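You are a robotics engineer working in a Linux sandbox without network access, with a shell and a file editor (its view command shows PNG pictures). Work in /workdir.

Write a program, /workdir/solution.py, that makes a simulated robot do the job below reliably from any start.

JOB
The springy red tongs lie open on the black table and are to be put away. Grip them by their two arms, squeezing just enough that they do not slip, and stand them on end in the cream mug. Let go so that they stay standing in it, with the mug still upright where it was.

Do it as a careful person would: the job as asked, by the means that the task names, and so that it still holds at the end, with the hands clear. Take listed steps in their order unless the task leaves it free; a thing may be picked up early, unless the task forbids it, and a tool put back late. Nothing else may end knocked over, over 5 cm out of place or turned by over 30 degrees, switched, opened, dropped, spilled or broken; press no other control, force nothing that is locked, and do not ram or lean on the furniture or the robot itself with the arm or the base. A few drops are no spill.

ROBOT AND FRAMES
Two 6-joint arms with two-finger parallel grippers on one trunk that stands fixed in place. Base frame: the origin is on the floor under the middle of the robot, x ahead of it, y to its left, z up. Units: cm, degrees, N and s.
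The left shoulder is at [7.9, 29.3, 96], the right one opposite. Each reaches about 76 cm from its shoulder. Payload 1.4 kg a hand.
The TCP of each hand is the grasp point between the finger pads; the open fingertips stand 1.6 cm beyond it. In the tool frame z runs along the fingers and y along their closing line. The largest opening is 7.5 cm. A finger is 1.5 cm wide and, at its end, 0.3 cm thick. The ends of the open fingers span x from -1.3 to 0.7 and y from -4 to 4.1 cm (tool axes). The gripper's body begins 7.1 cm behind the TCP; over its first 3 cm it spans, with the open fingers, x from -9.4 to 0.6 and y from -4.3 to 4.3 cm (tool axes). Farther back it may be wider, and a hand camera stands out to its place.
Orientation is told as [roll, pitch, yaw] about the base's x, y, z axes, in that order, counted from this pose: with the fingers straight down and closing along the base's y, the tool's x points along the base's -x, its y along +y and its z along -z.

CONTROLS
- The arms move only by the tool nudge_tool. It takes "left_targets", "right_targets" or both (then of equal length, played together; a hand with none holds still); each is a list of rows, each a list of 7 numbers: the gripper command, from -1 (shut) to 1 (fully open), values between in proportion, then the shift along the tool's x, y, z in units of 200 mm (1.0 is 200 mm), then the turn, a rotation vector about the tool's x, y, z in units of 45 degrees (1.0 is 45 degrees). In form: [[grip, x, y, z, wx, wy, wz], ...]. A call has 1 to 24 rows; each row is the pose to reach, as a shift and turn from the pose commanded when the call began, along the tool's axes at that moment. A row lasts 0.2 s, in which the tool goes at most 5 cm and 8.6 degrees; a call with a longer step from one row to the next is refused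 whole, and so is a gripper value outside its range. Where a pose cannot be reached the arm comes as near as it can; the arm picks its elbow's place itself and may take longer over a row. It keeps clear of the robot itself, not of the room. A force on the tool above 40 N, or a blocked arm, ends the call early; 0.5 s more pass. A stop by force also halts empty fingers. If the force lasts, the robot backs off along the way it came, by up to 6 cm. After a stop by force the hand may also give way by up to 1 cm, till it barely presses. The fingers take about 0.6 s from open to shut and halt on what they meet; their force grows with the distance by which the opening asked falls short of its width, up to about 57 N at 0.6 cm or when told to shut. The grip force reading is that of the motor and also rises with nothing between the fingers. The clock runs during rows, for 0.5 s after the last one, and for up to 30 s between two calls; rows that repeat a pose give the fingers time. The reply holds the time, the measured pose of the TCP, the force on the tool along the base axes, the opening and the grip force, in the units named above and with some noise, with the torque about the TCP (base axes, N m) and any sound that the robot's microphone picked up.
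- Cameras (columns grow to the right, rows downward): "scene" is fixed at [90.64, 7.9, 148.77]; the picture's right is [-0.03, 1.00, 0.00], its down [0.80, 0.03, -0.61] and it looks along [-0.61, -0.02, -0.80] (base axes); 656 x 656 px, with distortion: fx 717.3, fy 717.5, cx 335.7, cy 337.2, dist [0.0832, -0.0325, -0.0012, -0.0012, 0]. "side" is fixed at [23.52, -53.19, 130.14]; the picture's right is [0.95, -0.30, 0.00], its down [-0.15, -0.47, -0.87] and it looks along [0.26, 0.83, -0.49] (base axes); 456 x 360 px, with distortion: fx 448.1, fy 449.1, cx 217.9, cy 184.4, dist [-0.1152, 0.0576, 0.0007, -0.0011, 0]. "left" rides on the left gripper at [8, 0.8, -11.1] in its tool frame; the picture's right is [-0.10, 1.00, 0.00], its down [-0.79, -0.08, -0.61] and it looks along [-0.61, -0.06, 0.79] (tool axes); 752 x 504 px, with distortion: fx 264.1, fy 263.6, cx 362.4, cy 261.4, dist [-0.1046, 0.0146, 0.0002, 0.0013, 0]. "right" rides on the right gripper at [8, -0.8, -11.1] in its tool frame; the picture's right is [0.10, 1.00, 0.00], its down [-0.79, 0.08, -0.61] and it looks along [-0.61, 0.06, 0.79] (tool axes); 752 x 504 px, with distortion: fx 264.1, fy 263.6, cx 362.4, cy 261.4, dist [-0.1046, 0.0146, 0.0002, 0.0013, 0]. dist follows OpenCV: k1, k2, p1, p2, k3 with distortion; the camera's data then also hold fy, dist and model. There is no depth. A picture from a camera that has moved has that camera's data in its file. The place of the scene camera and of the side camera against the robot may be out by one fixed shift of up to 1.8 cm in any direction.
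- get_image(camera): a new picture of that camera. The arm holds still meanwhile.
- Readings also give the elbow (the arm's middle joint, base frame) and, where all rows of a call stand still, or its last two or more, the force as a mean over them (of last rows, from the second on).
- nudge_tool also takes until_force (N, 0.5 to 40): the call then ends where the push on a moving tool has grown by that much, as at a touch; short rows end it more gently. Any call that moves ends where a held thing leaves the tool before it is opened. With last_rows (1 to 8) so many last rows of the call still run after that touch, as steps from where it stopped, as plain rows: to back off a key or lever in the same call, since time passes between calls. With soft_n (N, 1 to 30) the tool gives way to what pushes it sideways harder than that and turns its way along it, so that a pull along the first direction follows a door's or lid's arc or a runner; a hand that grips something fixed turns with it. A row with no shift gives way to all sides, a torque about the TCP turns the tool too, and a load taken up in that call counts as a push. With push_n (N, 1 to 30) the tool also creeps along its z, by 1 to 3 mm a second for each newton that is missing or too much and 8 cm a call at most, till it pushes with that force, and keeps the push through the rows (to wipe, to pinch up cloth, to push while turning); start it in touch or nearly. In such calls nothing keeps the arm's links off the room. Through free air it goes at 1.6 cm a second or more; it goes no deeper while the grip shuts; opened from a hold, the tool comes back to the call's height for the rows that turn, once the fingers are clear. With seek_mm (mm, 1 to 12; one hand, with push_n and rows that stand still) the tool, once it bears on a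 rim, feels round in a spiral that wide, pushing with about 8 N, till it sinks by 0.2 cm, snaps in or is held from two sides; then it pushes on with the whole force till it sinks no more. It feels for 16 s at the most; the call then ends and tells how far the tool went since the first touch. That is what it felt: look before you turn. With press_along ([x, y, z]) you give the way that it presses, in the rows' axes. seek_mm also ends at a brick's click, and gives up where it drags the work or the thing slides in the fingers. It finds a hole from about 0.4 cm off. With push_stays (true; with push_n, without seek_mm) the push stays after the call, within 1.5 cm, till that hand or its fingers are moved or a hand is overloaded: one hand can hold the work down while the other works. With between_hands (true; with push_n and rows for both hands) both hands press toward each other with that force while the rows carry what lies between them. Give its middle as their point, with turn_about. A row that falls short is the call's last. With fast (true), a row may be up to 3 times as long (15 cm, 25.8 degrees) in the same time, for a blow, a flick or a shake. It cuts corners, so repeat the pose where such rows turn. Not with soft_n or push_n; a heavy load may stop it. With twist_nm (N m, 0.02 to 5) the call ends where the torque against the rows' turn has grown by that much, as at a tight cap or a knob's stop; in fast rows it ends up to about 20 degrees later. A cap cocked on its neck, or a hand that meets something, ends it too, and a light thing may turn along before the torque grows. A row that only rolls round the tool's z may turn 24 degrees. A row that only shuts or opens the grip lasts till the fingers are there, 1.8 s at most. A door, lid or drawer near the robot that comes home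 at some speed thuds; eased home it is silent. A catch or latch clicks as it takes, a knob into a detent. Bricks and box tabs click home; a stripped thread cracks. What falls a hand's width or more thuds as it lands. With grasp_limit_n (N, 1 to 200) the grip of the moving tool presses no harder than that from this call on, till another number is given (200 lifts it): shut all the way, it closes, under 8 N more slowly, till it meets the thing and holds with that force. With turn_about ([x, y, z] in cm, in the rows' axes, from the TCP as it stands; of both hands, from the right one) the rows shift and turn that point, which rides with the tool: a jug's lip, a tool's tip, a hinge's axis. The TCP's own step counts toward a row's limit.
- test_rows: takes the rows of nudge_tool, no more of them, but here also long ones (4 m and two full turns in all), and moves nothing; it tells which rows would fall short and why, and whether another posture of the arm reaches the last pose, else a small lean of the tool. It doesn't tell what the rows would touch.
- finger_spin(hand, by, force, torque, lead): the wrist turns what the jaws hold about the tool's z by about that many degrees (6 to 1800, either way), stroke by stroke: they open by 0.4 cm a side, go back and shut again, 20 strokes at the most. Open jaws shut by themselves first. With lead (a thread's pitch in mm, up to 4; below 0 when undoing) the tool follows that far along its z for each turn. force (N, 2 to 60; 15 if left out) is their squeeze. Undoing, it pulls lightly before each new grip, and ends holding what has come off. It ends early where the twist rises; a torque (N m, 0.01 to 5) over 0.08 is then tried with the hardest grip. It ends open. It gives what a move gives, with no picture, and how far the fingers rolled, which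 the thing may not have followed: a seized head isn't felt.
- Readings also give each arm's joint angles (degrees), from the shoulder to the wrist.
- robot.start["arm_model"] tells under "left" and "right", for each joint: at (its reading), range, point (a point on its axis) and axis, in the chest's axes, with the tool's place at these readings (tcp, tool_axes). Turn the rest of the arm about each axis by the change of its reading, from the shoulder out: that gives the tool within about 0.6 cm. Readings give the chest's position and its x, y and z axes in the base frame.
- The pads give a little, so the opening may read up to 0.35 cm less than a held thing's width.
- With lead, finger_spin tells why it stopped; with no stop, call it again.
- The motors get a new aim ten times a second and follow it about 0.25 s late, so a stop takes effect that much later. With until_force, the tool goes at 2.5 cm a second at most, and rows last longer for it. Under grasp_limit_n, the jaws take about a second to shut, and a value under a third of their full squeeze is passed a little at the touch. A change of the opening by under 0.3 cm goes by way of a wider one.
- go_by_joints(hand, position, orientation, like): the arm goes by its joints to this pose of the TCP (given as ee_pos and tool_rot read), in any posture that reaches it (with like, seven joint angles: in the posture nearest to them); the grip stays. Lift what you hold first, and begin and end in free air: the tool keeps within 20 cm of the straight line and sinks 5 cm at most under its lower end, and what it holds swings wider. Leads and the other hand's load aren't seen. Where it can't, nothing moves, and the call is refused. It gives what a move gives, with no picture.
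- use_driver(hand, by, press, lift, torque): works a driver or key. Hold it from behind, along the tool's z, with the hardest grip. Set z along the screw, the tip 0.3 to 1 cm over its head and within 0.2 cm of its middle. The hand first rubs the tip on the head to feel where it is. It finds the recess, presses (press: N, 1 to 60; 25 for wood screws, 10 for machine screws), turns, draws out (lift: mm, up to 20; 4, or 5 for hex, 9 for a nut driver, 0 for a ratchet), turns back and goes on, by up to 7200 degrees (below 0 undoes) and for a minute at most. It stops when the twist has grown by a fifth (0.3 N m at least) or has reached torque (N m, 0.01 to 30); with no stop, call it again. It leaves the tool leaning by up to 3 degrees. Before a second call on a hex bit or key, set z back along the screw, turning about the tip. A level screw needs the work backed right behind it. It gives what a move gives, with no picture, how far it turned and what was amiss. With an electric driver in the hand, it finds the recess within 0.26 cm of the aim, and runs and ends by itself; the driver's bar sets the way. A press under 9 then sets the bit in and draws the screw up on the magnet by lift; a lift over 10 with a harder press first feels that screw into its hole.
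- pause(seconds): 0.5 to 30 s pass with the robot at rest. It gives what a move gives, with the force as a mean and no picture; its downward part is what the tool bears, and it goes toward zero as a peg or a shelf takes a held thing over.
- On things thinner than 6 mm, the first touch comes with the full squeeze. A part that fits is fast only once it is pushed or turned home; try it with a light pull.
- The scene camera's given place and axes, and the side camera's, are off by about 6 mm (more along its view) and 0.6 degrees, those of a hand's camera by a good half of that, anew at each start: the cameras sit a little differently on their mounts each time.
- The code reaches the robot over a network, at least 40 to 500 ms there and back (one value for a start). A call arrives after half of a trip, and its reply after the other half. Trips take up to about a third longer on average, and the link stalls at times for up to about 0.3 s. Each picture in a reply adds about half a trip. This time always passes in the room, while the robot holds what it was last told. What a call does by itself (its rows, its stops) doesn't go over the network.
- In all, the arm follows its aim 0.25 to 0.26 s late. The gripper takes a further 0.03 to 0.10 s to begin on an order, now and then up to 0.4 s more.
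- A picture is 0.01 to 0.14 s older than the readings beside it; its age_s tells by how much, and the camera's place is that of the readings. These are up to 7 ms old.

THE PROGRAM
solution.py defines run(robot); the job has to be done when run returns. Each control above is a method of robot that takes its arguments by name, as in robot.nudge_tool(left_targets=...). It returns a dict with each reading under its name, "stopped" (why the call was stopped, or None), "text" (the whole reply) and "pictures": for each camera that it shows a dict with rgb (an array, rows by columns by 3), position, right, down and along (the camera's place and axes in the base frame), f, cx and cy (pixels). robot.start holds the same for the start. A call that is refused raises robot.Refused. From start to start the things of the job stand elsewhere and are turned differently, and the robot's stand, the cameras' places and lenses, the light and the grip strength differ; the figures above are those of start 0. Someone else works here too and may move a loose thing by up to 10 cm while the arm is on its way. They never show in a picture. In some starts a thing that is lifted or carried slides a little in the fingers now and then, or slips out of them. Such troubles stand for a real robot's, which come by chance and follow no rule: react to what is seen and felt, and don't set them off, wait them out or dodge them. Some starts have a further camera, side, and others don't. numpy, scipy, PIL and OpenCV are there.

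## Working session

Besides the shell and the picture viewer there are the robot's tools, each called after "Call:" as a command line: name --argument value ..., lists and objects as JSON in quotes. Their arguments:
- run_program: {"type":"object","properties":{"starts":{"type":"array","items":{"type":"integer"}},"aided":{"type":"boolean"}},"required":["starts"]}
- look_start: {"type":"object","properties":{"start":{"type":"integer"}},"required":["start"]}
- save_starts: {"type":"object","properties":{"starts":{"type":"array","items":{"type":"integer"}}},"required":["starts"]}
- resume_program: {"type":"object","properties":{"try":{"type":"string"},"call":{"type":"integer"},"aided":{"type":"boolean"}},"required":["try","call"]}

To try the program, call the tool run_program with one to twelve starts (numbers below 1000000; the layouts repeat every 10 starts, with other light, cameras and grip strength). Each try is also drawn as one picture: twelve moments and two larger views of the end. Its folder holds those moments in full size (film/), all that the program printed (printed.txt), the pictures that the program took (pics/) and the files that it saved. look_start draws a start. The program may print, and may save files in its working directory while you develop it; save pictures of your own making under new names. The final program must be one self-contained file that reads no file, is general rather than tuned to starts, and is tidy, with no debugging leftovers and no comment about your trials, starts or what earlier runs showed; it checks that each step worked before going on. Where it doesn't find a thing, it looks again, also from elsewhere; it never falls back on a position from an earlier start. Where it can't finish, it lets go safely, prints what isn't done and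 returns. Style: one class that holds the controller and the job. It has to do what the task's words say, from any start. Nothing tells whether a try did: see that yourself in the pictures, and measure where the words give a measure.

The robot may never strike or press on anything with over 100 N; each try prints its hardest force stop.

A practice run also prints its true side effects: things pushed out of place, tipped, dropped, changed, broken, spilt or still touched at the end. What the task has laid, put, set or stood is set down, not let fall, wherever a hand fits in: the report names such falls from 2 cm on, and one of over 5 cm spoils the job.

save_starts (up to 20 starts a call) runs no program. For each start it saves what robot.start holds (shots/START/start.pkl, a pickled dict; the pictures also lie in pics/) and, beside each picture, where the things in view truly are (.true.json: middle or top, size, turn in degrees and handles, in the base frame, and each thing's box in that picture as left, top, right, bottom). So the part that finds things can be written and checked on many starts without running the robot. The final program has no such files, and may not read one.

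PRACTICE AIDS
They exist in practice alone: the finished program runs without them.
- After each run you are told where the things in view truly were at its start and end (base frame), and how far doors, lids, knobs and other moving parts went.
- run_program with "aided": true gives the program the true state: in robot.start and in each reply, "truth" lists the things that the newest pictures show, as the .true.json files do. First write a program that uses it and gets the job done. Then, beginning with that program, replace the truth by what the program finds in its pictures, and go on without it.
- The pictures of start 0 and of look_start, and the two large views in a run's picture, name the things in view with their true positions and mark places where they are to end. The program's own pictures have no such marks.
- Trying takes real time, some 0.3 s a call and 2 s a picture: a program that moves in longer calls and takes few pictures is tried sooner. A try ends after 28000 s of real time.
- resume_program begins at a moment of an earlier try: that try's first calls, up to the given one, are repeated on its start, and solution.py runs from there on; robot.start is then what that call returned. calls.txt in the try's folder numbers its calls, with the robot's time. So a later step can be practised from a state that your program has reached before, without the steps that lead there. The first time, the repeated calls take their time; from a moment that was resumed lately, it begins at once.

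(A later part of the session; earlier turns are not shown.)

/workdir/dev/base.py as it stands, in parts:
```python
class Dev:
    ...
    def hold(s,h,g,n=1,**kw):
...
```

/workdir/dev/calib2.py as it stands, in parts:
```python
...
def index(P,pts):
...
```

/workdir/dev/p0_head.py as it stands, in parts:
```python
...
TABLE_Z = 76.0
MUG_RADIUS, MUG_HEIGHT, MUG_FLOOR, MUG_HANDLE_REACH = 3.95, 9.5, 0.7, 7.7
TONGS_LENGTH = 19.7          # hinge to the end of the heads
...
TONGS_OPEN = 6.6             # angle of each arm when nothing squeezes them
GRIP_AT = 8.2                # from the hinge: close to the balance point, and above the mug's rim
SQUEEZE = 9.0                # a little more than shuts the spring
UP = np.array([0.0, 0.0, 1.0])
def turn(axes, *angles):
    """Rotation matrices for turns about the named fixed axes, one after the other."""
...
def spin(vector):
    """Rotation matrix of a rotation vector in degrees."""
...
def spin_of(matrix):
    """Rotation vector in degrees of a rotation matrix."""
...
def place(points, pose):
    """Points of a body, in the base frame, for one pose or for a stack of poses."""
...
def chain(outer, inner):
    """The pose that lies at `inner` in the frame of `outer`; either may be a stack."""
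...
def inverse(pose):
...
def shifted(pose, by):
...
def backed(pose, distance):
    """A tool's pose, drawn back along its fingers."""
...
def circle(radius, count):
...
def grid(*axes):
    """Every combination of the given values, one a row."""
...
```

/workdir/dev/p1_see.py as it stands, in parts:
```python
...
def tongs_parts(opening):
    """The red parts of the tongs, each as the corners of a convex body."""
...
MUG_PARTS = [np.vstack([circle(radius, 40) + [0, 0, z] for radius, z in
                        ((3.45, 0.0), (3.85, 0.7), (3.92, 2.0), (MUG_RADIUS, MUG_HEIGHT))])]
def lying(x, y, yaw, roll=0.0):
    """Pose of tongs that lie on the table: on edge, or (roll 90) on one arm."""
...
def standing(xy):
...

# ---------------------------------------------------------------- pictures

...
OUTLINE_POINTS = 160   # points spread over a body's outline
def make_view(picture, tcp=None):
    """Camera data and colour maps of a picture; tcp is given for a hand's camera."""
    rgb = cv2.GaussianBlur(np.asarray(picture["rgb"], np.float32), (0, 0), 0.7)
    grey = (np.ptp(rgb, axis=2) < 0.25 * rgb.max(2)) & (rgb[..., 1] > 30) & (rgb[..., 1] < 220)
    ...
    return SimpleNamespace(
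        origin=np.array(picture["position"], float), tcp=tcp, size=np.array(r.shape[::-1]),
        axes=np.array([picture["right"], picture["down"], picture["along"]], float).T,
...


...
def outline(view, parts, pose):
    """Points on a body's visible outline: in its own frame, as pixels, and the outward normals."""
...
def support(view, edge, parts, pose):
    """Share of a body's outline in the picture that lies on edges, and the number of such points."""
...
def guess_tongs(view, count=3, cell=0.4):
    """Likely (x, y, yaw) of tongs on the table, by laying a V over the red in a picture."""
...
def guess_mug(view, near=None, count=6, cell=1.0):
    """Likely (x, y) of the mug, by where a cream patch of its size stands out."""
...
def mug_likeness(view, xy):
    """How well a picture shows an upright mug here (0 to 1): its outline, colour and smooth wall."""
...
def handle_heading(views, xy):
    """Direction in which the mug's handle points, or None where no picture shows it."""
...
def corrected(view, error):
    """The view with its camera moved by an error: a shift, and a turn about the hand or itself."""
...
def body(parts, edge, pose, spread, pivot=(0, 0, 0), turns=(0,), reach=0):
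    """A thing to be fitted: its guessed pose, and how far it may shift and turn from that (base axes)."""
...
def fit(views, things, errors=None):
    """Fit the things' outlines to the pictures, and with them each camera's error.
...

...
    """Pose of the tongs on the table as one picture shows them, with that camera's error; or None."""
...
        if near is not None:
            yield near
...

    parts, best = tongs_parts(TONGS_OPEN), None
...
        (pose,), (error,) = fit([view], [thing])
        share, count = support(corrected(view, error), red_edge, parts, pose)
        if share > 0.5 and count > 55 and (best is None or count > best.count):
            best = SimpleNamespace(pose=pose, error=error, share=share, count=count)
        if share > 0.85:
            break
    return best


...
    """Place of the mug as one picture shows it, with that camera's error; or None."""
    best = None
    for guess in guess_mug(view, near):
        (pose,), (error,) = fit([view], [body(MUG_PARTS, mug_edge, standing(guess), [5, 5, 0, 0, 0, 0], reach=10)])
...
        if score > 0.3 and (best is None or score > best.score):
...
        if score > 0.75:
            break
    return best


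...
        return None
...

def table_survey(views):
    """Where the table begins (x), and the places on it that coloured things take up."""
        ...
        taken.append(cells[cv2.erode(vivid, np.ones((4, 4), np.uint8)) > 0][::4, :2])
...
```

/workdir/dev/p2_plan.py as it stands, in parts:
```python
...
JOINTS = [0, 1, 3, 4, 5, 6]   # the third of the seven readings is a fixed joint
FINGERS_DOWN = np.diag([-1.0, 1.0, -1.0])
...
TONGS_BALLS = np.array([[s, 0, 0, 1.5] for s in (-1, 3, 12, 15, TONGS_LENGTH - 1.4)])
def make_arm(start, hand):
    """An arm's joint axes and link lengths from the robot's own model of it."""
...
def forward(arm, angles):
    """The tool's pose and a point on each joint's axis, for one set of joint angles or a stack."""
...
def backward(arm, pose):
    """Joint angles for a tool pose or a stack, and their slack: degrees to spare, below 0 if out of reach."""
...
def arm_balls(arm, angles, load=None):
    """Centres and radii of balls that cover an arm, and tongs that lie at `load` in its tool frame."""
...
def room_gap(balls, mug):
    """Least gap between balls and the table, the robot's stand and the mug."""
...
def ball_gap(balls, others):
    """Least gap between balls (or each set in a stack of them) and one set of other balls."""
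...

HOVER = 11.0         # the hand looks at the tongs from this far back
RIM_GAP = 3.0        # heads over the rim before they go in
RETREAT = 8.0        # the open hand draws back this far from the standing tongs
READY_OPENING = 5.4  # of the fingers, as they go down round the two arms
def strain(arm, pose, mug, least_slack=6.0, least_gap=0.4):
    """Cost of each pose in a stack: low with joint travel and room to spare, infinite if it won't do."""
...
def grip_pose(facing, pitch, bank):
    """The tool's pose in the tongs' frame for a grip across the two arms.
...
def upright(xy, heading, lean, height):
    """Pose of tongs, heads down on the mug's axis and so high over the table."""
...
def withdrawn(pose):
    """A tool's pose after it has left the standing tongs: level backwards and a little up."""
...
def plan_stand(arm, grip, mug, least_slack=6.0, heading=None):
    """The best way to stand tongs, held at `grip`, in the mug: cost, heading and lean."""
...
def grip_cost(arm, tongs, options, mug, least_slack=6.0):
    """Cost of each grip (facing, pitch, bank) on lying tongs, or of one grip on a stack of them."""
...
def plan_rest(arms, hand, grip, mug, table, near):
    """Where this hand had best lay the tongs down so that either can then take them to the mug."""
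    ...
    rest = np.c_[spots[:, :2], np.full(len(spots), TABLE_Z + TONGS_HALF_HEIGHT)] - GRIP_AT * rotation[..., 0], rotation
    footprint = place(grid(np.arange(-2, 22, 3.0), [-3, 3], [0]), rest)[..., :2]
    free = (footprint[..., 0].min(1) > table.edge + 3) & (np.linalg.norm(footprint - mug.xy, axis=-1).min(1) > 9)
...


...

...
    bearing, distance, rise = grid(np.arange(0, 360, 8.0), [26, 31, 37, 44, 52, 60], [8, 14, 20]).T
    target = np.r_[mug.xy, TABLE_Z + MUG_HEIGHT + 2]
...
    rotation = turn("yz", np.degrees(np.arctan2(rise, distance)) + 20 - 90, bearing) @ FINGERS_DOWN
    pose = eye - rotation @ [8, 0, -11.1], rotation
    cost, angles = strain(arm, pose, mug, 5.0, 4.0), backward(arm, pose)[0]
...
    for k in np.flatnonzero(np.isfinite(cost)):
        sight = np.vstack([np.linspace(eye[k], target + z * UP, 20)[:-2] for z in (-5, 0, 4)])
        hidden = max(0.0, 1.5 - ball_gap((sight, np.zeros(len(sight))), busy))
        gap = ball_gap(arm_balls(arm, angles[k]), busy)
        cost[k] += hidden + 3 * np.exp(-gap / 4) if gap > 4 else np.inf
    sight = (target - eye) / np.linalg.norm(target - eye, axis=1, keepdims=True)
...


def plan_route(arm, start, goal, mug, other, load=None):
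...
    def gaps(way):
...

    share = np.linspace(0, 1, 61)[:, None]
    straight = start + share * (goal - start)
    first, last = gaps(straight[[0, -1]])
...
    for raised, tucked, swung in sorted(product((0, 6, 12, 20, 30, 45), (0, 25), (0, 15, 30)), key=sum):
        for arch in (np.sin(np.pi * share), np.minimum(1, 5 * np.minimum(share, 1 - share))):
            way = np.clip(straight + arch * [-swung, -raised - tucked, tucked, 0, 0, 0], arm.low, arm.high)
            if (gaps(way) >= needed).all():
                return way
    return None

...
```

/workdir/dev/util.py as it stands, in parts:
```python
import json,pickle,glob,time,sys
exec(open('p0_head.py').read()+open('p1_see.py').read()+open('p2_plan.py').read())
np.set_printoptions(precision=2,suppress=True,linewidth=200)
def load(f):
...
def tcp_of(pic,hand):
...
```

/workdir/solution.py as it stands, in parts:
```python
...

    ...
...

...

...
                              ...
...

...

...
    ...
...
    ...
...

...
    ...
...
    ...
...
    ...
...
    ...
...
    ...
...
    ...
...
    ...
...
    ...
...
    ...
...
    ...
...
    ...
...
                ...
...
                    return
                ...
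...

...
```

View /workdir/dev/a.png

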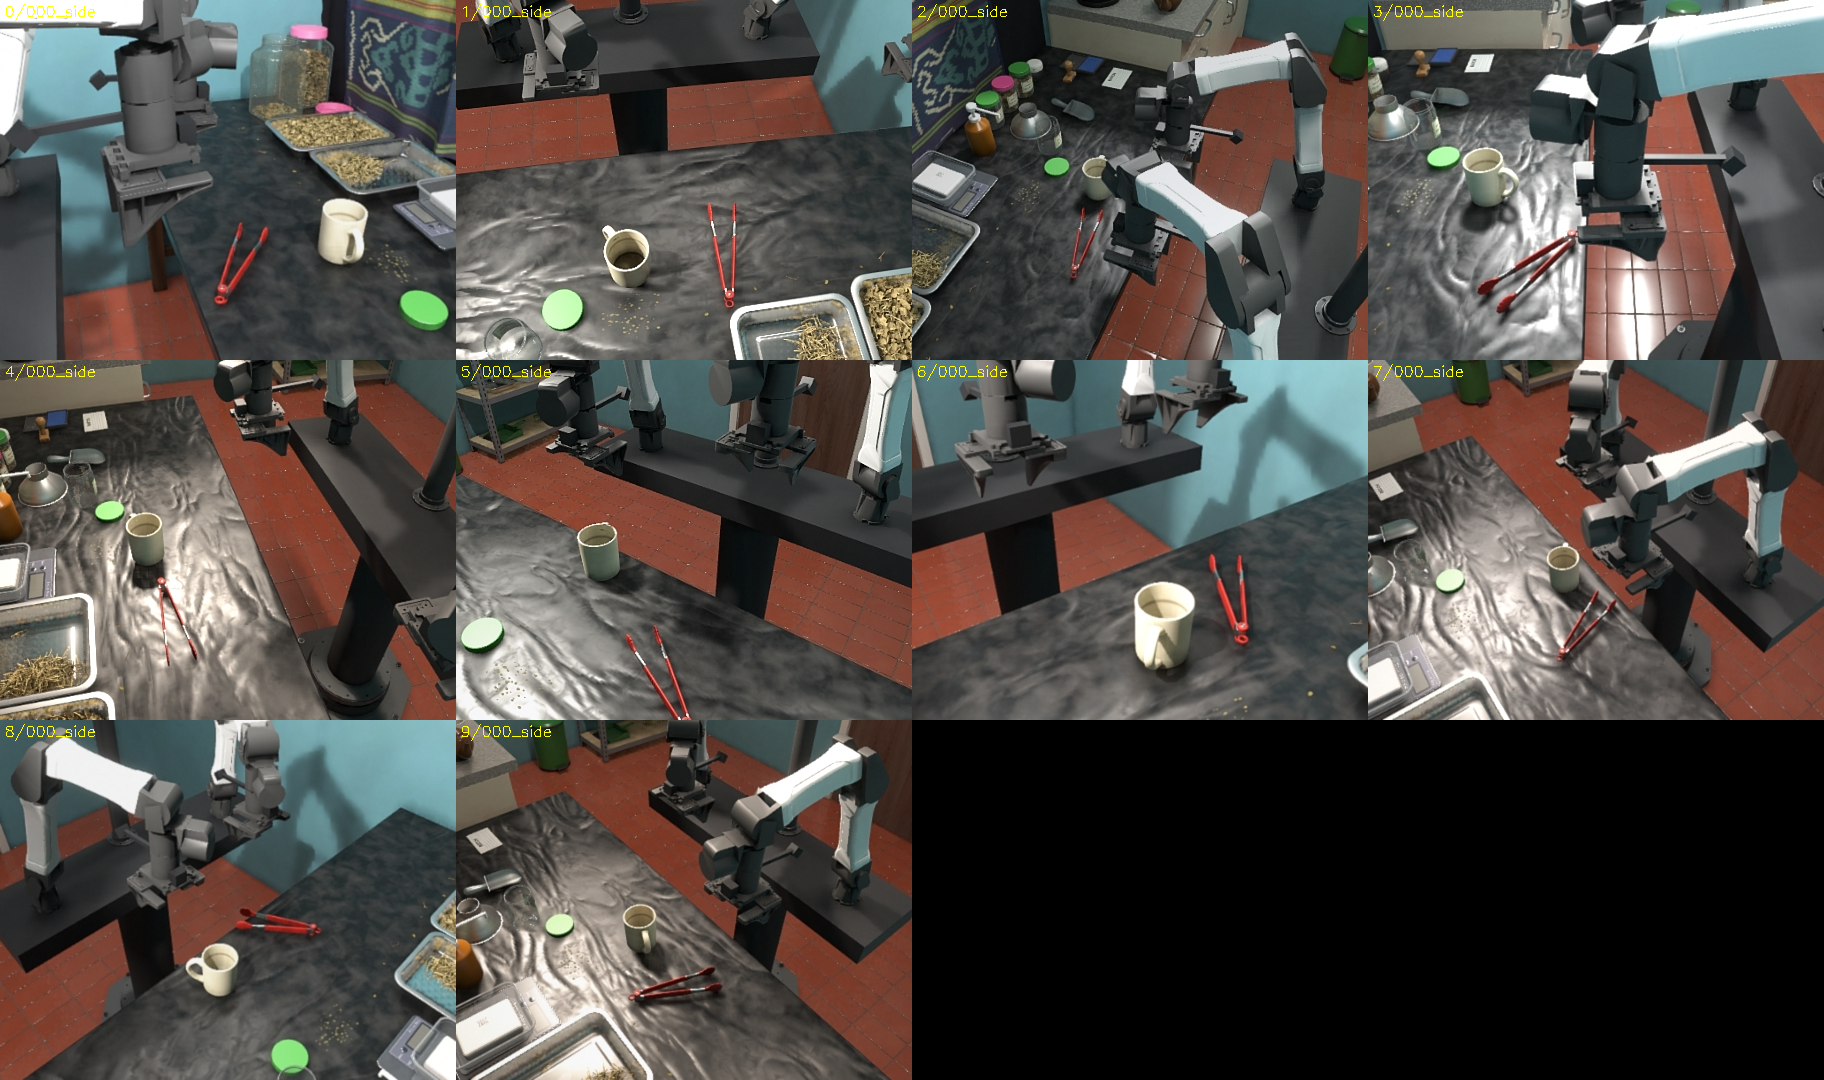

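```bash
cd /workdir/dev; python3 - <<'E'
import re
s=open('p1_see.py').read()
a=s.index('def measure_lying_tongs'); b=s.index('def table_survey')
s=s[:a]+'''def measure_lying_tongs(view, near=None):
    """Pose of the tongs on the table as one picture shows them, with that camera's error; or None."""
    def guesses():
        if near is not None:
            yield near
        yield from (lying(*guess) for guess in guess_tongs(view))

    parts, best = tongs_parts(TONGS_OPEN), None
    for guess in guesses():
        thing = body(parts, red_edge, guess, [5, 5, 0, 0, 0, 10], (9, 0, 0), (-4, -2, 0, 2, 4), 12)
        (pose,), (error,) = fit([view], [thing])
        share, count = support(corrected(view, error), red_edge, parts, pose)
        if share > 0.5 and count > 55 and (best is None or count > best.count):
            best = SimpleNamespace(pose=pose, error=error, share=share, count=count)
        if share > 0.85:
            break
    return best


def sight_mug(view, near=None):
    """Place of the mug as one picture shows it, with that camera's error; or None."""
    best = None
    for guess in guess_mug(view, near):
        (pose,), (error,) = fit([view], [body(MUG_PARTS, mug_edge, standing(guess), [5, 5, 0, 0, 0, 0], reach=10)])
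        score = mug_likeness(corrected(view, error), pose[0][:2])
        if score > 0.3 and (best is None or score > best.score):
            best = SimpleNamespace(xy=pose[0][:2], view=view, error=error, score=score)
        if score > 0.75:
            break
    return best


def measure_mug(views, near=None):
    """The upright mug where the pictures agree on it, with those pictures and their cameras' errors; or None."""
    sightings = [sighting for view in views if (sighting := sight_mug(view, near))]
    groups = [[other for other in sightings if np.linalg.norm(other.xy - one.xy) < 5] for one in sightings]
    votes = [sum(sighting.score ** 2 for sighting in group) for group in groups]
    if max(votes, default=0) < 0.4:
        return None
    group = groups[np.argmax(votes)]
    xy = np.average([s.xy for s in group], 0, [s.score ** 2 * (1 if s.view.tcp is None else 0.3) for s in group])
    views, errors = [s.view for s in group], [s.error + np.r_[xy - s.xy, 0, 0, 0, 0] for s in group]
    return SimpleNamespace(xy=xy, views=views, errors=errors,
                           handle=handle_heading(list(map(corrected, views, errors)), xy))


def measure_over_mug(mug, guess, opening):
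    """Tongs over or in the mug, and the mug, fitted together in every picture that shows the mug.

    The cameras' errors then cancel in the one's place against the other's. None if the tongs aren't seen.
    """
    parts, best = tongs_parts(opening), None
    for swing in (0, 14, -14, 28, -28, 42):
        twist = turn("y", swing)
        start = chain(guess, ([GRIP_AT, 0, 0] - GRIP_AT * twist[:, 0], twist))
        things = [body(parts, red_edge, start, [1, 1, 1, 8, 8, 4], (GRIP_AT, 0, 0), (-8, -4, 0, 4, 8), 26),
                  body(MUG_PARTS, mug_edge, standing(mug.xy), [5, 5, 0, 0, 0, 0])]
        (tongs, (foot, _)), errors = fit(mug.views, things, mug.errors)
        cameras = list(map(corrected, mug.views, errors))
        shares = np.array([support(camera, red_edge, parts, tongs)[1] / OUTLINE_POINTS for camera in cameras])
        if best is None or shares.sum() > best.shares.sum():
            best = SimpleNamespace(tongs=tongs, xy=foot[:2], shares=shares, cameras=cameras)
        if (shares > 0.45).sum() >= min(2, len(cameras)):
            break
    heads = place(np.array([[TONGS_LENGTH, 0, 0]]), best.tongs)[0]
    best.height, best.aside = heads[2] - TABLE_Z, np.linalg.norm(heads[:2] - best.xy)
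    best.tilt = np.degrees(np.arccos(-best.tongs[1][2, 0]))
    return best if best.shares.max() > 0.3 else None


'''+s[b:]
s=s.replace("    return edge, np.vstack(taken)\n","    return SimpleNamespace(edge=edge, taken=np.vstack(taken))\n")
open('p1_see.py','w').write(s)

s=open('p2_plan.py').read()
s=s.replace('print_','footprint').replace("HOVER = 9.0  ","HOVER = 11.0 ").replace("RIM_GAP = 2.5","RIM_GAP = 3.0")
a=s.index('def plan_watch')
s=s[:a]+'''def plan_watch(arm, mug, busy, seen_from):
    """A pose from which a free hand's camera sees the mug past the other arm's balls, and from a new side."""
    bearing, distance, rise = grid(np.arange(0, 360, 8.0), [26, 31, 37, 44, 52, 60], [8, 14, 20]).T
    target = np.r_[mug.xy, TABLE_Z + MUG_HEIGHT + 2]
    eye = target - distance[:, None] * turn("z", bearing)[..., 0] + rise[:, None] * UP
    rotation = turn("yz", np.degrees(np.arctan2(rise, distance)) + 20 - 90, bearing) @ FINGERS_DOWN
    pose = eye - rotation @ [8, 0, -11.1], rotation
    cost, angles = strain(arm, pose, mug, 5.0, 4.0), backward(arm, pose)[0]
    cost[pose[0][:, 0] > mug.xy[0] + 2] = np.inf
    for k in np.flatnonzero(np.isfinite(cost)):
        sight = np.vstack([np.linspace(eye[k], target + z * UP, 20)[:-2] for z in (-5, 0, 4)])
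        hidden = max(0.0, 1.5 - ball_gap((sight, np.zeros(len(sight))), busy))
        gap = ball_gap(arm_balls(arm, angles[k]), busy)
        cost[k] += hidden + 3 * np.exp(-gap / 4) if gap > 4 else np.inf
    sight = (target - eye) / np.linalg.norm(target - eye, axis=1, keepdims=True)
    for origin in seen_from:
        cost += 1.5 * (sight @ (target - origin) / np.linalg.norm(target - origin)) ** 2
        cost += 3 * np.exp(-np.linalg.norm(eye - origin, axis=1) / 10)
    best = (cost + distance / 15 + np.abs(rise - 14) / 20).argmin()
    return (pose[0][best], pose[1][best]) if np.isfinite(cost[best]) else None


def plan_route(arm, start, goal, mug, other, load=None):
    """Joint angles along a clear way from start to goal, above the mug's height but for its ends; or None."""
    def gaps(way):
        centres, radii = balls = arm_balls(arm, way, load)
        return np.c_[room_gap(balls, mug), ball_gap(balls, other) - 1,
                     (centres[..., 2] - radii).min(-1) - TABLE_Z - MUG_HEIGHT + 2]

    share = np.linspace(0, 1, 61)[:, None]
    straight = start + share * (goal - start)
    first, last = gaps(straight[[0, -1]])
    climb = np.array([8, 8, 30])
    needed = np.minimum(3, np.minimum(first + climb * share, last + climb * (1 - share)) - 0.4)
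    for raised, tucked, swung in sorted(product((0, 6, 12, 20, 30, 45), (0, 25), (0, 15, 30)), key=sum):
        for arch in (np.sin(np.pi * share), np.minimum(1, 5 * np.minimum(share, 1 - share))):
            way = np.clip(straight + arch * [-swung, -raised - tucked, tucked, 0, 0, 0], arm.low, arm.high)
            if (gaps(way) >= needed).all():
                return way
    return None
'''
open('p2_plan.py','w').write(s)
E
cat > p3_job.py <<'E'


# ---------------------------------------------------------------- the job

OTHER = {"left": "right", "right": "left"}
FULL_OPENING = 7.5
ATTEMPTS = 8
# Poses of the left hand as (x, y, z, pitch, yaw); the right hand's are their mirror images.
PARK = (28, 32, 104, 0, 0)
LOOKOUTS = (38, 14, 106, 20, 0), (40, 30, 104, 10, 25), (46, 16, 102, -10, -20)


class TongsJob:
    """Drives the two arms and does the job, checking each step by camera and grip readings."""

    def __init__(self, robot):
        self.robot = robot
        self.readings = dict(robot.start)
        self.cameras = list(robot.start["pictures"])
        self.arms = {hand: make_arm(robot.start, hand) for hand in OTHER}
        self.aim = {hand: self.pose(hand) for hand in OTHER}
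        self.opening = dict.fromkeys(OTHER, FULL_OPENING)
        self.squeeze = SQUEEZE
        self.tongs = self.mug = self.table = None
        self.stood = None     # pose of the tongs once they are let go in the mug
        self.held = None      # hand, and its pose in the tongs' frame, while they are gripped

    # ------------------------------------------------------------ moving

    def pose(self, hand):
        return (np.array(self.readings[f"{hand}_ee_pos"], float),
                turn("xyz", *self.readings[f"{hand}_tool_rot"]) @ FINGERS_DOWN)

    def angles(self, hand):
        return np.array(self.readings[f"{hand}_joint angles"], float)[JOINTS]

    def play(self, hand, poses, openings=None, **options):
        """Send the hand's aim through these poses; False if the robot stopped on the way."""
        steps = list(zip(poses, [self.opening[hand]] * len(poses) if openings is None else openings))
        while steps:
            batch, steps = steps[:24], steps[24:]
            origin, axes = self.aim[hand]
            rows = np.array([[2 * opening / FULL_OPENING - 1, *((position - origin) @ axes / 20),
                              *(spin_of(axes.T @ rotation) / 45)] for (position, rotation), opening in batch])
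            self.readings.update(self.robot.nudge_tool(**{f"{hand}_targets": rows.tolist()}, **options))
            self.aim[hand], self.opening[hand] = batch[-1]
            if self.readings["stopped"]:
                self.aim[hand] = self.pose(hand)
                return False
        return True

    def reach(self, hand, pose, tries=3, pace=1.2):
        """Go straight to a pose, moving the aim on by what the soft joints leave the hand short of it."""
        for attempt in range(tries):
            (position, rotation), (aim, aim_rotation) = self.pose(hand), self.aim[hand]
            shift, twist = pose[0] - position, spin_of(pose[1] @ rotation.T)
            lack = max(np.linalg.norm(shift), np.linalg.norm(twist) / 4)
            if attempt and (lack < 0.2 or np.linalg.norm(aim - position) > 2.5):
                break
            shares = np.linspace(0, 1, int(lack / pace) + 2)[1:]
            if not self.play(hand, [(aim + share * shift, spin(share * twist) @ aim_rotation) for share in shares]):
                return False
        return True

    def travel(self, hand, pose):
        """Go to a pose by a way that is clear of the table, the mug and the other arm."""
        arm, loads = self.arms[hand], dict.fromkeys(OTHER)
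        if self.held is not None:
            loads[self.held.hand] = inverse(self.held.grip)
        centres, radii = arm_balls(self.arms[OTHER[hand]], self.angles(OTHER[hand]), loads[OTHER[hand]])
        if self.stood is not None:
            centres = np.vstack([centres, place(TONGS_BALLS[:, :3], self.stood)])
            radii = np.r_[radii, TONGS_BALLS[:, 3]]
        start, (goal, slack) = self.angles(hand), backward(arm, pose)
        if np.abs(goal - start).max() < 2:
            return True
        way = plan_route(arm, start, goal, self.mug, (centres, radii), loads[hand]) if slack > 0 else None
        if way is None:
            return False
        positions, rotations = forward(arm, way)[0]
        turns = spin_of(rotations[1:] @ np.swapaxes(rotations[:-1], 1, 2))
        effort = np.r_[0, np.cumsum(np.maximum(np.linalg.norm(np.diff(positions, axis=0), axis=1),
                                               np.linalg.norm(turns, axis=1) / 2))]
        pace = 3.4 if loads[hand] is None else 2.2
        stops = np.linspace(0, effort[-1], int(effort[-1] / pace) + 2)
        rows = np.stack([np.interp(stops, effort, joint) for joint in way.T], -1)
        return self.play(hand, list(zip(*forward(arm, rows)[0])))

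    def station(self, hand, spot=PARK):
        x, y, z, pitch, yaw = spot
        side = self.arms[hand].side
        return self.travel(hand, (np.array([x, side * y, z], float), turn("yz", -pitch, side * yaw) @ FINGERS_DOWN))

    # ------------------------------------------------------------ gripping

    def set_fingers(self, hand, opening):
        if opening != self.opening[hand]:
            self.play(hand, [self.aim[hand]], [opening])

    def shut(self, hand):
        """Close the fingers with the light squeeze, until they rest."""
        for _ in range(4):
            before = self.readings[f"{hand}_opening"]
            self.play(hand, [self.aim[hand]] * 3, [0.0] * 3, grasp_limit_n=self.squeeze)
            if abs(self.readings[f"{hand}_opening"] - before) < 0.08:
                break

    def holding(self):
        """Whether the fingers are as far apart as the shut tongs are wide."""
        return self.held is not None and 0.9 < self.readings[f"{self.held.hand}_opening"] < 2.2

    def let_go(self):
        """Open the fingers slowly, so that the tongs' spring doesn't fling them."""
        hand, self.held = self.held.hand, None
        openings = np.linspace(self.readings[f"{hand}_opening"] + 0.5, READY_OPENING, 8)
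        self.play(hand, [self.aim[hand]] * len(openings), openings)

    # ------------------------------------------------------------ looking

    def look(self, camera):
        picture = self.robot.get_image(camera=camera)["pictures"][camera]
        return make_view(picture, self.pose(camera)[0] if camera in OTHER else None)

    def look_round(self, but=None):
        return {camera: self.look(camera) for camera in self.cameras if camera != but}

    def find_mug(self, views):
        """Bring the mug's place up to date; False if these pictures don't show it upright."""
        mug = self.mug and measure_mug(views, self.mug.xy) or measure_mug(views)
        self.mug = mug or self.mug
        return mug is not None

    def survey(self):
        """Find the lying tongs and the mug, moving the hands and their cameras about if need be."""
        self.tongs, mug_seen = None, False
        for spot in (None, PARK, *LOOKOUTS):
            for hand in OTHER if spot else ():
                self.set_fingers(hand, FULL_OPENING)
                self.station(hand, spot)
            views = list(self.look_round().values())
            self.table = self.table or table_survey(views)
            mug_seen |= self.find_mug(views)
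            sightings = [(seen.count * (1 if view.tcp is None else 0.6), seen.pose)
                         for view in views if (seen := measure_lying_tongs(view))]
            if sightings:
                self.tongs = max(sightings, key=lambda sighting: sighting[0])[1]
            if self.tongs is not None and mug_seen:
                return True
        return False

    # ------------------------------------------------------------ the steps

    def approach(self):
        """Choose a hand and a grip, and bring that hand over the tongs where it sees them lie."""
        for _ in range(4):
            plan = (plan_pick(self.arms, self.tongs, self.mug, self.table)
                    or plan_pick(self.arms, self.tongs, self.mug, self.table, least_slack=1.5))
            if plan is None:
                return None
            hand, tool = plan.hand, chain(self.tongs, grip_pose(*plan.grip))
            self.station(OTHER[hand])
            self.set_fingers(hand, READY_OPENING)
            if not self.travel(hand, backed(tool, HOVER)):
                return None
            views = self.look_round()
            self.find_mug(list(views.values()))
            plan.seen = measure_lying_tongs(views[hand], self.tongs)
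            if plan.seen is None:
                return None
            drift, self.tongs = apart(plan.seen.pose, self.tongs), plan.seen.pose
            if drift < 3 and np.isfinite(grip_cost(self.arms[hand], self.tongs, [plan.grip], self.mug, 1.0)):
                return plan
        return None

    def pick_up(self, plan):
        """Lower the fingers round the two arms, looking on the way; squeeze, lift and check the hold."""
        hand, seen, grip = plan.hand, plan.seen, grip_pose(*plan.grip)
        for distance in (3.5, 0.0):
            arrived = self.reach(hand, as_read(backed(chain(seen.pose, grip), distance), seen.error))
            before, seen = seen, measure_lying_tongs(self.look(hand), seen.pose)
            if not arrived or seen is None or apart(seen.pose, before.pose) > 2:
                break
        else:
            self.shut(hand)
            self.held = SimpleNamespace(hand=hand, grip=grip_pose(*plan.grip[:2], 0))
            if self.holding():
                self.reach(hand, backed(self.pose(hand), HOVER), tries=1)
                return self.holding()
            self.let_go()
        self.reach(hand, backed(self.pose(hand), HOVER - distance), tries=1)
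        return False

    def lay_down(self):
        """Lay the held tongs on the table, turned so that the next grip can take them to the mug."""
        hand, grip = self.held.hand, self.held.grip
        self.find_mug(list(self.look_round().values()))
        rest = plan_rest(self.arms, hand, grip, self.mug, self.table, self.pose(hand)[0])
        if not np.isfinite(rest.cost):
            return
        tool = chain(rest.pose, grip)
        if not self.travel(hand, backed(tool, HOVER)) or not self.holding():
            return
        self.reach(hand, backed(tool, 3.0))
        self.reach(hand, backed(tool, 0.1))
        self.let_go()
        self.reach(hand, backed(tool, HOVER), tries=1)

    def see_held(self):
        """Measure the held tongs against the mug, and learn from that how they sit in the fingers."""
        hand = self.held.hand
        if not self.find_mug(list(self.look_round(but=hand).values())):
            return None
        seen = measure_over_mug(self.mug, chain(self.pose(hand), inverse(self.held.grip)), 0.0)
        if seen is not None:
            self.mug.xy, self.held.grip = seen.xy, chain(inverse(seen.tongs), self.pose(hand))
        return seen

    def watch(self, hand, busy, seen_from):
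        """Bring this hand's camera to where it sees the mug from a side not used yet."""
        pose = plan_watch(self.arms[hand], self.mug, busy, seen_from)
        if pose is not None:
            self.set_fingers(hand, FULL_OPENING)
            self.travel(hand, pose)
            seen_from.append(place(np.array([[8, 0, -11.1]]), pose)[0])

    def carry_to_mug(self):
        """Bring the held tongs, heads down, over the mug, and the other hand to watch; the plan or None."""
        hand, grip, arm = self.held.hand, self.held.grip, self.arms[self.held.hand]
        stand = plan_stand(arm, grip, self.mug, least_slack=2.0)
        if not np.isfinite(stand.cost):
            return None
        low = chain(upright(self.mug.xy, stand.heading, stand.lean, MUG_FLOOR), grip)
        high = shifted(low, (MUG_HEIGHT + RIM_GAP - MUG_FLOOR) * UP)
        self.station(OTHER[hand])
        if not self.travel(hand, high) or not self.holding():
            return None
        centres, radii = arm_balls(arm, np.array([backward(arm, pose)[0] for pose in (low, high)]))
        stand.xy, stand.busy = self.mug.xy, (centres.reshape(-1, 3), np.tile(radii, 2))
        stand.seen_from = [np.array(self.robot.start["pictures"]["scene"]["position"], float)]
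        self.watch(OTHER[hand], stand.busy, stand.seen_from)
        return stand

    def lower_into_mug(self):
        """Line the heads up with the mug and lower them to its floor, looking after every move."""
        hand, arm = self.held.hand, self.arms[self.held.hand]
        self.find_mug(list(self.look_round(but=hand).values()))
        stand, above = self.carry_to_mug(), MUG_HEIGHT + RIM_GAP
        for _ in range(14):
            if stand is None or not self.holding():
                return None
            seen = self.see_held()
            if seen is None:
                self.watch(OTHER[hand], stand.busy, stand.seen_from)
                continue
            clear = seen.height > MUG_HEIGHT + 1
            if seen.aside < 2.0 and seen.tilt < 20 and seen.height < MUG_FLOOR + 0.5:
                return seen
            if not clear and seen.aside > 2.6:
                self.reach(hand, shifted(self.pose(hand), (above - seen.height) * UP), tries=2)
                continue
            if clear and np.linalg.norm(seen.xy - stand.xy) > 3:
                stand = self.carry_to_mug()
                continue
            aim = plan_stand(arm, self.held.grip, self.mug, 1.0, stand.heading)
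            if not np.isfinite(aim.cost):
                return None
            if clear:
                height = 3.0 if seen.aside < 1.0 and seen.tilt < abs(aim.lean) + 6 else above
            else:
                height = MUG_FLOOR + 0.1
            self.reach(hand, chain(upright(seen.xy, aim.heading, aim.lean, height), self.held.grip))
        return None

    def release_in_mug(self, seen):
        """Let go, draw the hand away, and see whether the tongs stay standing in the upright mug."""
        hand = self.held.hand
        self.let_go()
        self.set_fingers(hand, FULL_OPENING)
        self.reach(hand, withdrawn(self.pose(hand)), tries=1, pace=0.8)
        self.stood = seen.tongs
        self.station(hand)
        if not self.find_mug(list(self.look_round().values())):
            return False
        after = measure_over_mug(self.mug, seen.tongs, TONGS_OPEN)
        self.station(OTHER[hand])
        return after is not None and after.aside < 3.5 and after.height < 3 and after.tilt < 35

    def run(self):
        for _ in range(ATTEMPTS):
            if not self.survey():
                break
            plan = self.approach()
            if plan is None or not self.pick_up(plan):
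                pass
            elif plan.direct and (seen := self.lower_into_mug()):
                if self.release_in_mug(seen):
                    print("Done: the tongs stand in the mug.")
                    return
            elif self.holding():
                self.lay_down()
            if self.held is not None:
                hand = self.held.hand
                self.held = None
                self.set_fingers(hand, FULL_OPENING)
        print("Not done.")


def run(robot):
    TongsJob(robot).run()
E
cat >> p2_plan.py <<'E'


def apart(one, other):
    """How far the farther end of the tongs lies from its place in another pose."""
    ends = np.array([[0, 0, 0], [TONGS_LENGTH, 0, 0]])
    return np.linalg.norm(place(ends, one) - place(ends, other), axis=1).max()


def as_read(pose, error):
    """What the readings say when a hand with this error truly has the pose."""
    return pose[0] - error[:3], spin(error[3:]).T @ pose[1]
E
cat > p4_dev.py <<'E'


# ---- development hooks
np.set_printoptions(precision=2, suppress=True, linewidth=200)
import time as _time
NO_SIDE = False
_J = [None]
def _truth():
    T = _J[0].truth
    if not T: return None, None
    t = [x for x in T if x['name'] == 'tongs']; m = [x for x in T if x['name'] == 'mug']
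    return (t[0] if t else None), (m[0] if m else None)
def _tt():
    t, m = _truth(); s = ''
    if t: s += f" | T h{t['handles'][0]} yaw {t['yaw']} tilt {t['tilt']} z{t['foot_top_z']}"
    if m:
        y = np.radians(m['yaw']); mc = np.array(m['centre'][:2]) - 1.85 * np.array([np.cos(y), np.sin(y)]); s += f" M {mc} tilt {m['tilt']}"
        if t: s += f" rel {np.array(t['handles'][0][:2]) - mc}"
    return s
_mo, _ml, _pp, _pr = measure_over_mug, measure_lying_tongs, plan_pick, plan_route
def measure_over_mug(mug, guess, opening):
    r = _mo(mug, guess, opening)
    if r is None: print('   over: none', len(mug.views), _tt()); return r
    h = place(np.array([[7.1, 0, 0]]), r.tongs)[0]
    print(f'   over #{_J[0].n}: sh {r.shares} ht {r.height:.2f} aside {r.aside:.2f} tilt {r.tilt:.1f} rel {h[:2] - r.xy} hz {h[2]:.2f}', _tt())
    ims = []
    for cam in r.cameras:
        xy = np.vstack([outline(cam, p, pose)[1] for p, pose in ((tongs_parts(opening), r.tongs), (MUG_PARTS, standing(r.xy)))])
        c = (xy.max(0) + xy.min(0)) / 2; sc = 300 * 0.8 / np.ptp(xy, axis=0).max()
        im = cv2.warpAffine(cam.rgb[:, :, ::-1].copy(), np.array([[sc, 0, 150 - sc * c[0]], [0, sc, 150 - sc * c[1]]]), (300, 300), flags=cv2.INTER_CUBIC)
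        for p in (xy - c) * sc + 150: cv2.circle(im, tuple(int(v) for v in p.round()), 0, (0, 255, 0), -1)
        ims.append(im)
    cv2.imwrite(f'over_{_J[0].n:03d}.png', np.hstack(ims))
    return r
def measure_lying_tongs(view, near=None):
    r = _ml(view, near)
    if near is not None:
        if r is None: print(f'   lying #{_J[0].n}: none', _tt())
        else: print(f'   lying #{_J[0].n}: h {place(np.array([[7.1, 0, 0]]), r.pose)[0]} yaw {spin_of(r.pose[1])[2]:.1f} sh {r.share:.2f} {r.count} err {r.error}', _tt())
    return r
def plan_pick(*a, **k):
    r = _pp(*a, **k); print('   plan', None if r is None else (r.hand, r.grip.tolist(), r.direct, round(float(r.cost), 1))); return r
def plan_route(*a, **k):
    r = _pr(*a, **k)
    if r is None: print('   NO ROUTE', a[1], a[2])
    return r
_mv = make_view
def make_view(picture, tcp=None):
    v = _mv(picture, tcp); v.rgb = np.asarray(picture['rgb']); return v
class _Robot:
    def __init__(s, r): s.r = r; s.start = r.start; s.Refused = r.Refused
    def nudge_tool(s, **k):
        _J[0].n += 1; r = s.r.nudge_tool(**k)
        if r['stopped']: print(f'   STOP #{_J[0].n}', r['stopped'], [r[h + '_opening'] for h in OTHER])
        return r
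    def get_image(s, **k):
        _J[0].n += 1; r = s.r.get_image(**k)
        if r.get('truth'):
            new = {x['name'] for x in r['truth']}; _J[0].truth = list(r['truth']) + [x for x in _J[0].truth or [] if x['name'] not in new]
        return r
def _wrap(name):
    f = getattr(TongsJob, name)
    def g(self, *a, **k):
        r = f(self, *a, **k); R = self.readings
        print(f"{name} #{self.n} t{R['time_s']:.0f} ->", r if r is None or isinstance(r, (bool, np.bool_)) else 'ok', 'op', [R[h + '_opening'] for h in OTHER], 'gf', [R[h + '_grip_force'] for h in OTHER])
        return r
    setattr(TongsJob, name, g)
for _n in ('survey', 'approach', 'shut', 'pick_up', 'lay_down', 'carry_to_mug', 'lower_into_mug', 'release_in_mug'): _wrap(_n)
def run(robot):
    job = TongsJob(_Robot(robot)); _J[0] = job; job.n = 0; job.truth = robot.start.get('truth')
    if NO_SIDE and 'side' in job.cameras: job.cameras.remove('side')
    job.run()
E
cat > mk.sh <<'E'
#!/bin/bash
cd /workdir/dev
if [ "$1" = final ]; then cat p0_head.py p1_see.py p2_plan.py p3_job.py > ../solution.py
else cat p0_head.py p1_see.py p2_plan.py p3_job.py p4_dev.py > ../solution.py
  [ "$1" = noside ] && sed -i 's/^NO_SIDE = False/NO_SIDE = True/' ../solution.py
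fi
python3 -m py_compile ../solution.py; python3 -m pyflakes ../solution.py 2>/dev/null; wc -l ../solution.py
E
chmod +x mk.sh; ./mk.sh
```

```text
1121 ../solution.py
```

Call:
run_program --starts '[0]' --aided true

```text
start 0: the program crashed; ended at 27 s after 23 calls; force stops 0; side effects: none; picture: runs/005_start0/film.png
truly, at the start (base frame, cm): tongs middle [45.7, 6.9, 77.5], turned 53.0 degrees; used mug top [65.8, 4.1, 76.7], turned -97.0 degrees; mug middle [65.6, 2.3, 80.7], turned -97.0 degrees; leaf crumb middle [71.5, 22.0, 76.1], turned 30.0 degrees; stalk end middle [70.2, 29.8, 76.1], turned 60.0 degrees
truly, at the end (base frame, cm): tongs middle [45.9, 6.4, 77.5], turned 60.0 degrees; used mug top [65.8, 4.1, 76.7], turned -97.0 degrees; mug middle [65.6, 2.3, 80.7], turned -97.0 degrees; leaf crumb middle [75.0, 12.0, 76.1], turned -80.0 degrees; leaf crumb middle [71.5, 22.0, 76.1], turned 30.0 degrees; small screw lid middle [71.0, -14.0, 76.7], turned -90.0 degrees; stalk end middle [70.2, 29.8, 76.1], turned 60.0 degrees; scale tare button middle [87.1, 3.5, 77.7], slid to -0.0 (shut 0.0, open 0.2); leaf crumb middle [72.2, 36.0, 76.1], turned -40.0 degrees; open packing jar middle [77.5, -21.5, 81.2], turned -75.0 degrees; scale power button middle [89.3, 3.5, 77.7], slid to -0.0 (shut 0.0, open 0.2)
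truly, parts that move: scale tare button slides from 0 (shut) to 2 (open) mm: -0 at the start, -0 to -0 on the way, -0 at the end; scale power button slides from 0 (shut) to 2 (open) mm: -0 at the start, -0 to -0 on the way, -0 at the end
survey #4 t0 -> True op [7.5, 7.5] gf [0.1, 0.1]
   plan ('left', [1, 10, 0], True, 1.2)
   lying #10: h [45.07  3.1  77.5 ] yaw 53.8 sh 0.93 138 err [-0.    0.01 -0.63 -0.52  2.16 -0.07]  | T h[45.2, 4.4, 77.5] yaw 53.0 tilt 0 z[76.0, 79.0] M [65.83  4.14] tilt 0 rel [-20.63   0.26]
approach #10 t8 -> ok op [5.4, 7.5] gf [0.0, 0.0]
   lying #12: h [45.14  2.99 77.5 ] yaw 53.7 sh 0.89 132 err [-0.    0.   -0.7  -1.04  1.82  0.01]  | T h[45.2, 4.4, 77.5] yaw 53.0 tilt 0 z[76.0, 79.0] M [65.83  4.14] tilt 0 rel [-20.63   0.26]
   lying #14: h [45.07  3.42 77.5 ] yaw 53.4 sh 0.60 90 err [-0.   -0.   -0.58  0.09  1.98 -0.13]  | T h[45.2, 4.4, 77.5] yaw 53.0 tilt 0 z[76.0, 79.0] M [65.83  4.14] tilt 0 rel [-20.63   0.26]
shut #16 t19 -> None op [0.35, 7.5] gf [13.1, 0.0]
pick_up #18 t24 -> False op [5.39, 7.5] gf [0.0, 0.0]
survey #22 t24 -> True op [5.39, 7.5] gf [0.0, 0.0]
   plan ('left', [1, 10, -5], True, 1.2)
Traceback (most recent call last):
  File "solution.py", line 1121, in run
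    job.run()
    ~~~~~~~^^
  File "solution.py", line 1032, in run
    plan = self.approach()
  File "solution.py", line 1113, in g
    r = f(self, *a, **k); R = self.readings
  File "solution.py", line 903, in approach
    if not self.travel(hand, backed(tool, HOVER)):
           ~~~~~~~~~~~^^^^^^^^^^^^^^^^^^^^^^^^^^^
  File "solution.py", line 827, in travel
    return self.play(hand, list(zip(*forward(arm, rows)[0])))
           ~~~~~~~~~^^^^^^^^^^^^^^^^^^^^^^^^^^^^^^^^^^^^^^^^^
  File "solution.py", line 785, in play
    self.readings.update(self.robot.nudge_tool(**{f"{hand}_targets": rows.tolist()}, **options))
                         ~~~~~~~~~~~~~~~~~~~~~^^^^^^^^^^^^^^^^^^^^^^^^^^^^^^^^^^^^^^^^^^^^^^^^^
  File "solution.py", line 1102, in nudge_tool
    _J[0].n += 1; r = s.r.nudge_tool(**k)
                      ~~~~~~~~~~~~~~^^^^^
Refused: row 1 steps farther than a row can; nothing moved
```

```bash
cd /workdir/dev; ls ../runs/005_start0/pics; cat ../runs/005_start0/calls.txt; python3 mont.py a.png 2 752 $(ls ../runs/005_start0/pics/*_left.png | tail -4)
```

```text
000_left.json
000_left.png
000_right.json
000_right.png
000_scene.json
000_scene.png
000_side.json
000_side.png
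001_scene.json
001_scene.png
002_right.json
002_right.png
003_left.json
003_left.png
004_side.json
004_side.png
008_scene.json
008_scene.png
009_right.json
009_right.png
010_left.json
010_left.png
011_side.json
011_side.png
013_left.json
013_left.png
015_left.json
015_left.png
023_scene.json
023_scene.png
024_right.json
024_right.png
025_left.json
025_left.png
026_side.json
026_side.png
1 0.1 s get_image
2 0.3 s get_image
3 0.6 s get_image
4 0.8 s get_image
5 3.6 s nudge_tool
6 7.6 s nudge_tool
7 7.7 s get_image
8 7.9 s get_image
9 8.2 s get_image
10 8.4 s get_image
11 9.5 s nudge_tool
12 9.6 s get_image
13 12.6 s nudge_tool
14 12.7 s get_image
15 17.6 s nudge_tool
16 18.8 s nudge_tool
17 21.8 s nudge_tool
18 24.4 s nudge_tool
19 24.5 s get_image
20 24.7 s get_image
21 24.9 s get_image
22 25.2 s get_image
```

View /workdir/dev/a.png

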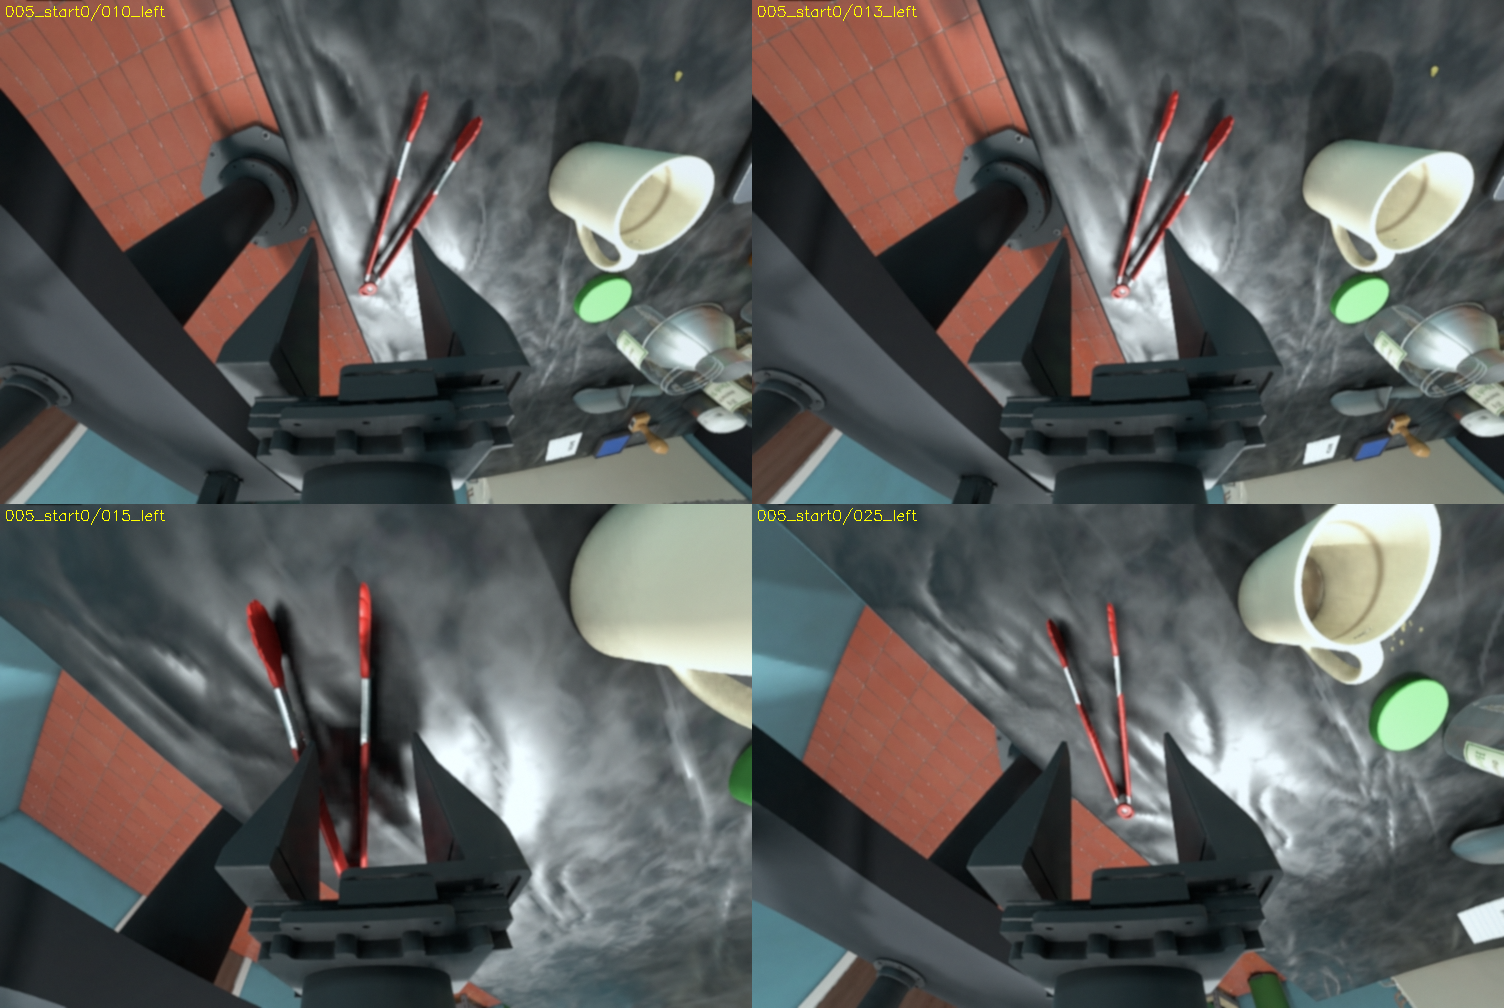

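```bash
cd /workdir/dev; python3 - <<'E'
exec(open('util.py').read())
for n in ('003_left','010_left','013_left','015_left','025_left','002_right','009_right'):
    p=load('../runs/005_start0/pics/'+n); h=n[4:]
    sg=1 if h=='left' else -1
    A=np.array([[-0.10*sg,1,0],[-0.79,-0.08*sg,-0.61],[-0.61,-0.06*sg,0.79]]).T
    R=np.array([p['right'],p['down'],p['along']]).T@np.linalg.inv(A)
    print(n,tcp_of(p,h),Rotation.from_matrix(R@FINGERS_DOWN).as_euler('xyz',degrees=True))
T=lying(40.9,-1.3,53); t=chain(T,grip_pose(1,10,0)); print(t[0],backed(t,11)[0],Rotation.from_matrix(t[1]@FINGERS_DOWN).as_euler('xyz',degrees=True))
E
ls ../runs/005_start0 ../runs/005_start0/film
```

```text
003_left [35.   18.23 95.91] [ 0.11 -0.41 -0.11]
010_left [43.11  8.58 91.23] [  2.94   6.58 -99.91]
013_left [43.25  8.49 90.96] [   2.75    7.07 -100.68]
015_left [49.24  5.92 79.69] [   0.01   11.86 -126.57]
025_left [49.14  5.28 90.42] [   0.04   12.24 -126.82]
002_right [26.3  -7.56 99.82] [-0.02 -0.39 -0.01]
009_right [26.31 -7.56 99.82] [-0.02 -0.39 -0.01]
[45.95  5.4  78.15] [44.8   3.87 88.98] [   0.   10. -127.]
../runs/005_start0:
calls.txt
film
film.png
pics
printed.txt
solution.py

../runs/005_start0/film:
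00_0s.png
01_0s.png
02_0s.png
03_8s.png
04_8s.png
05_13s.png
06_13s.png
07_19s.png
08_24s.png
09_24s.png
10_24s.png
11_27s.png
```

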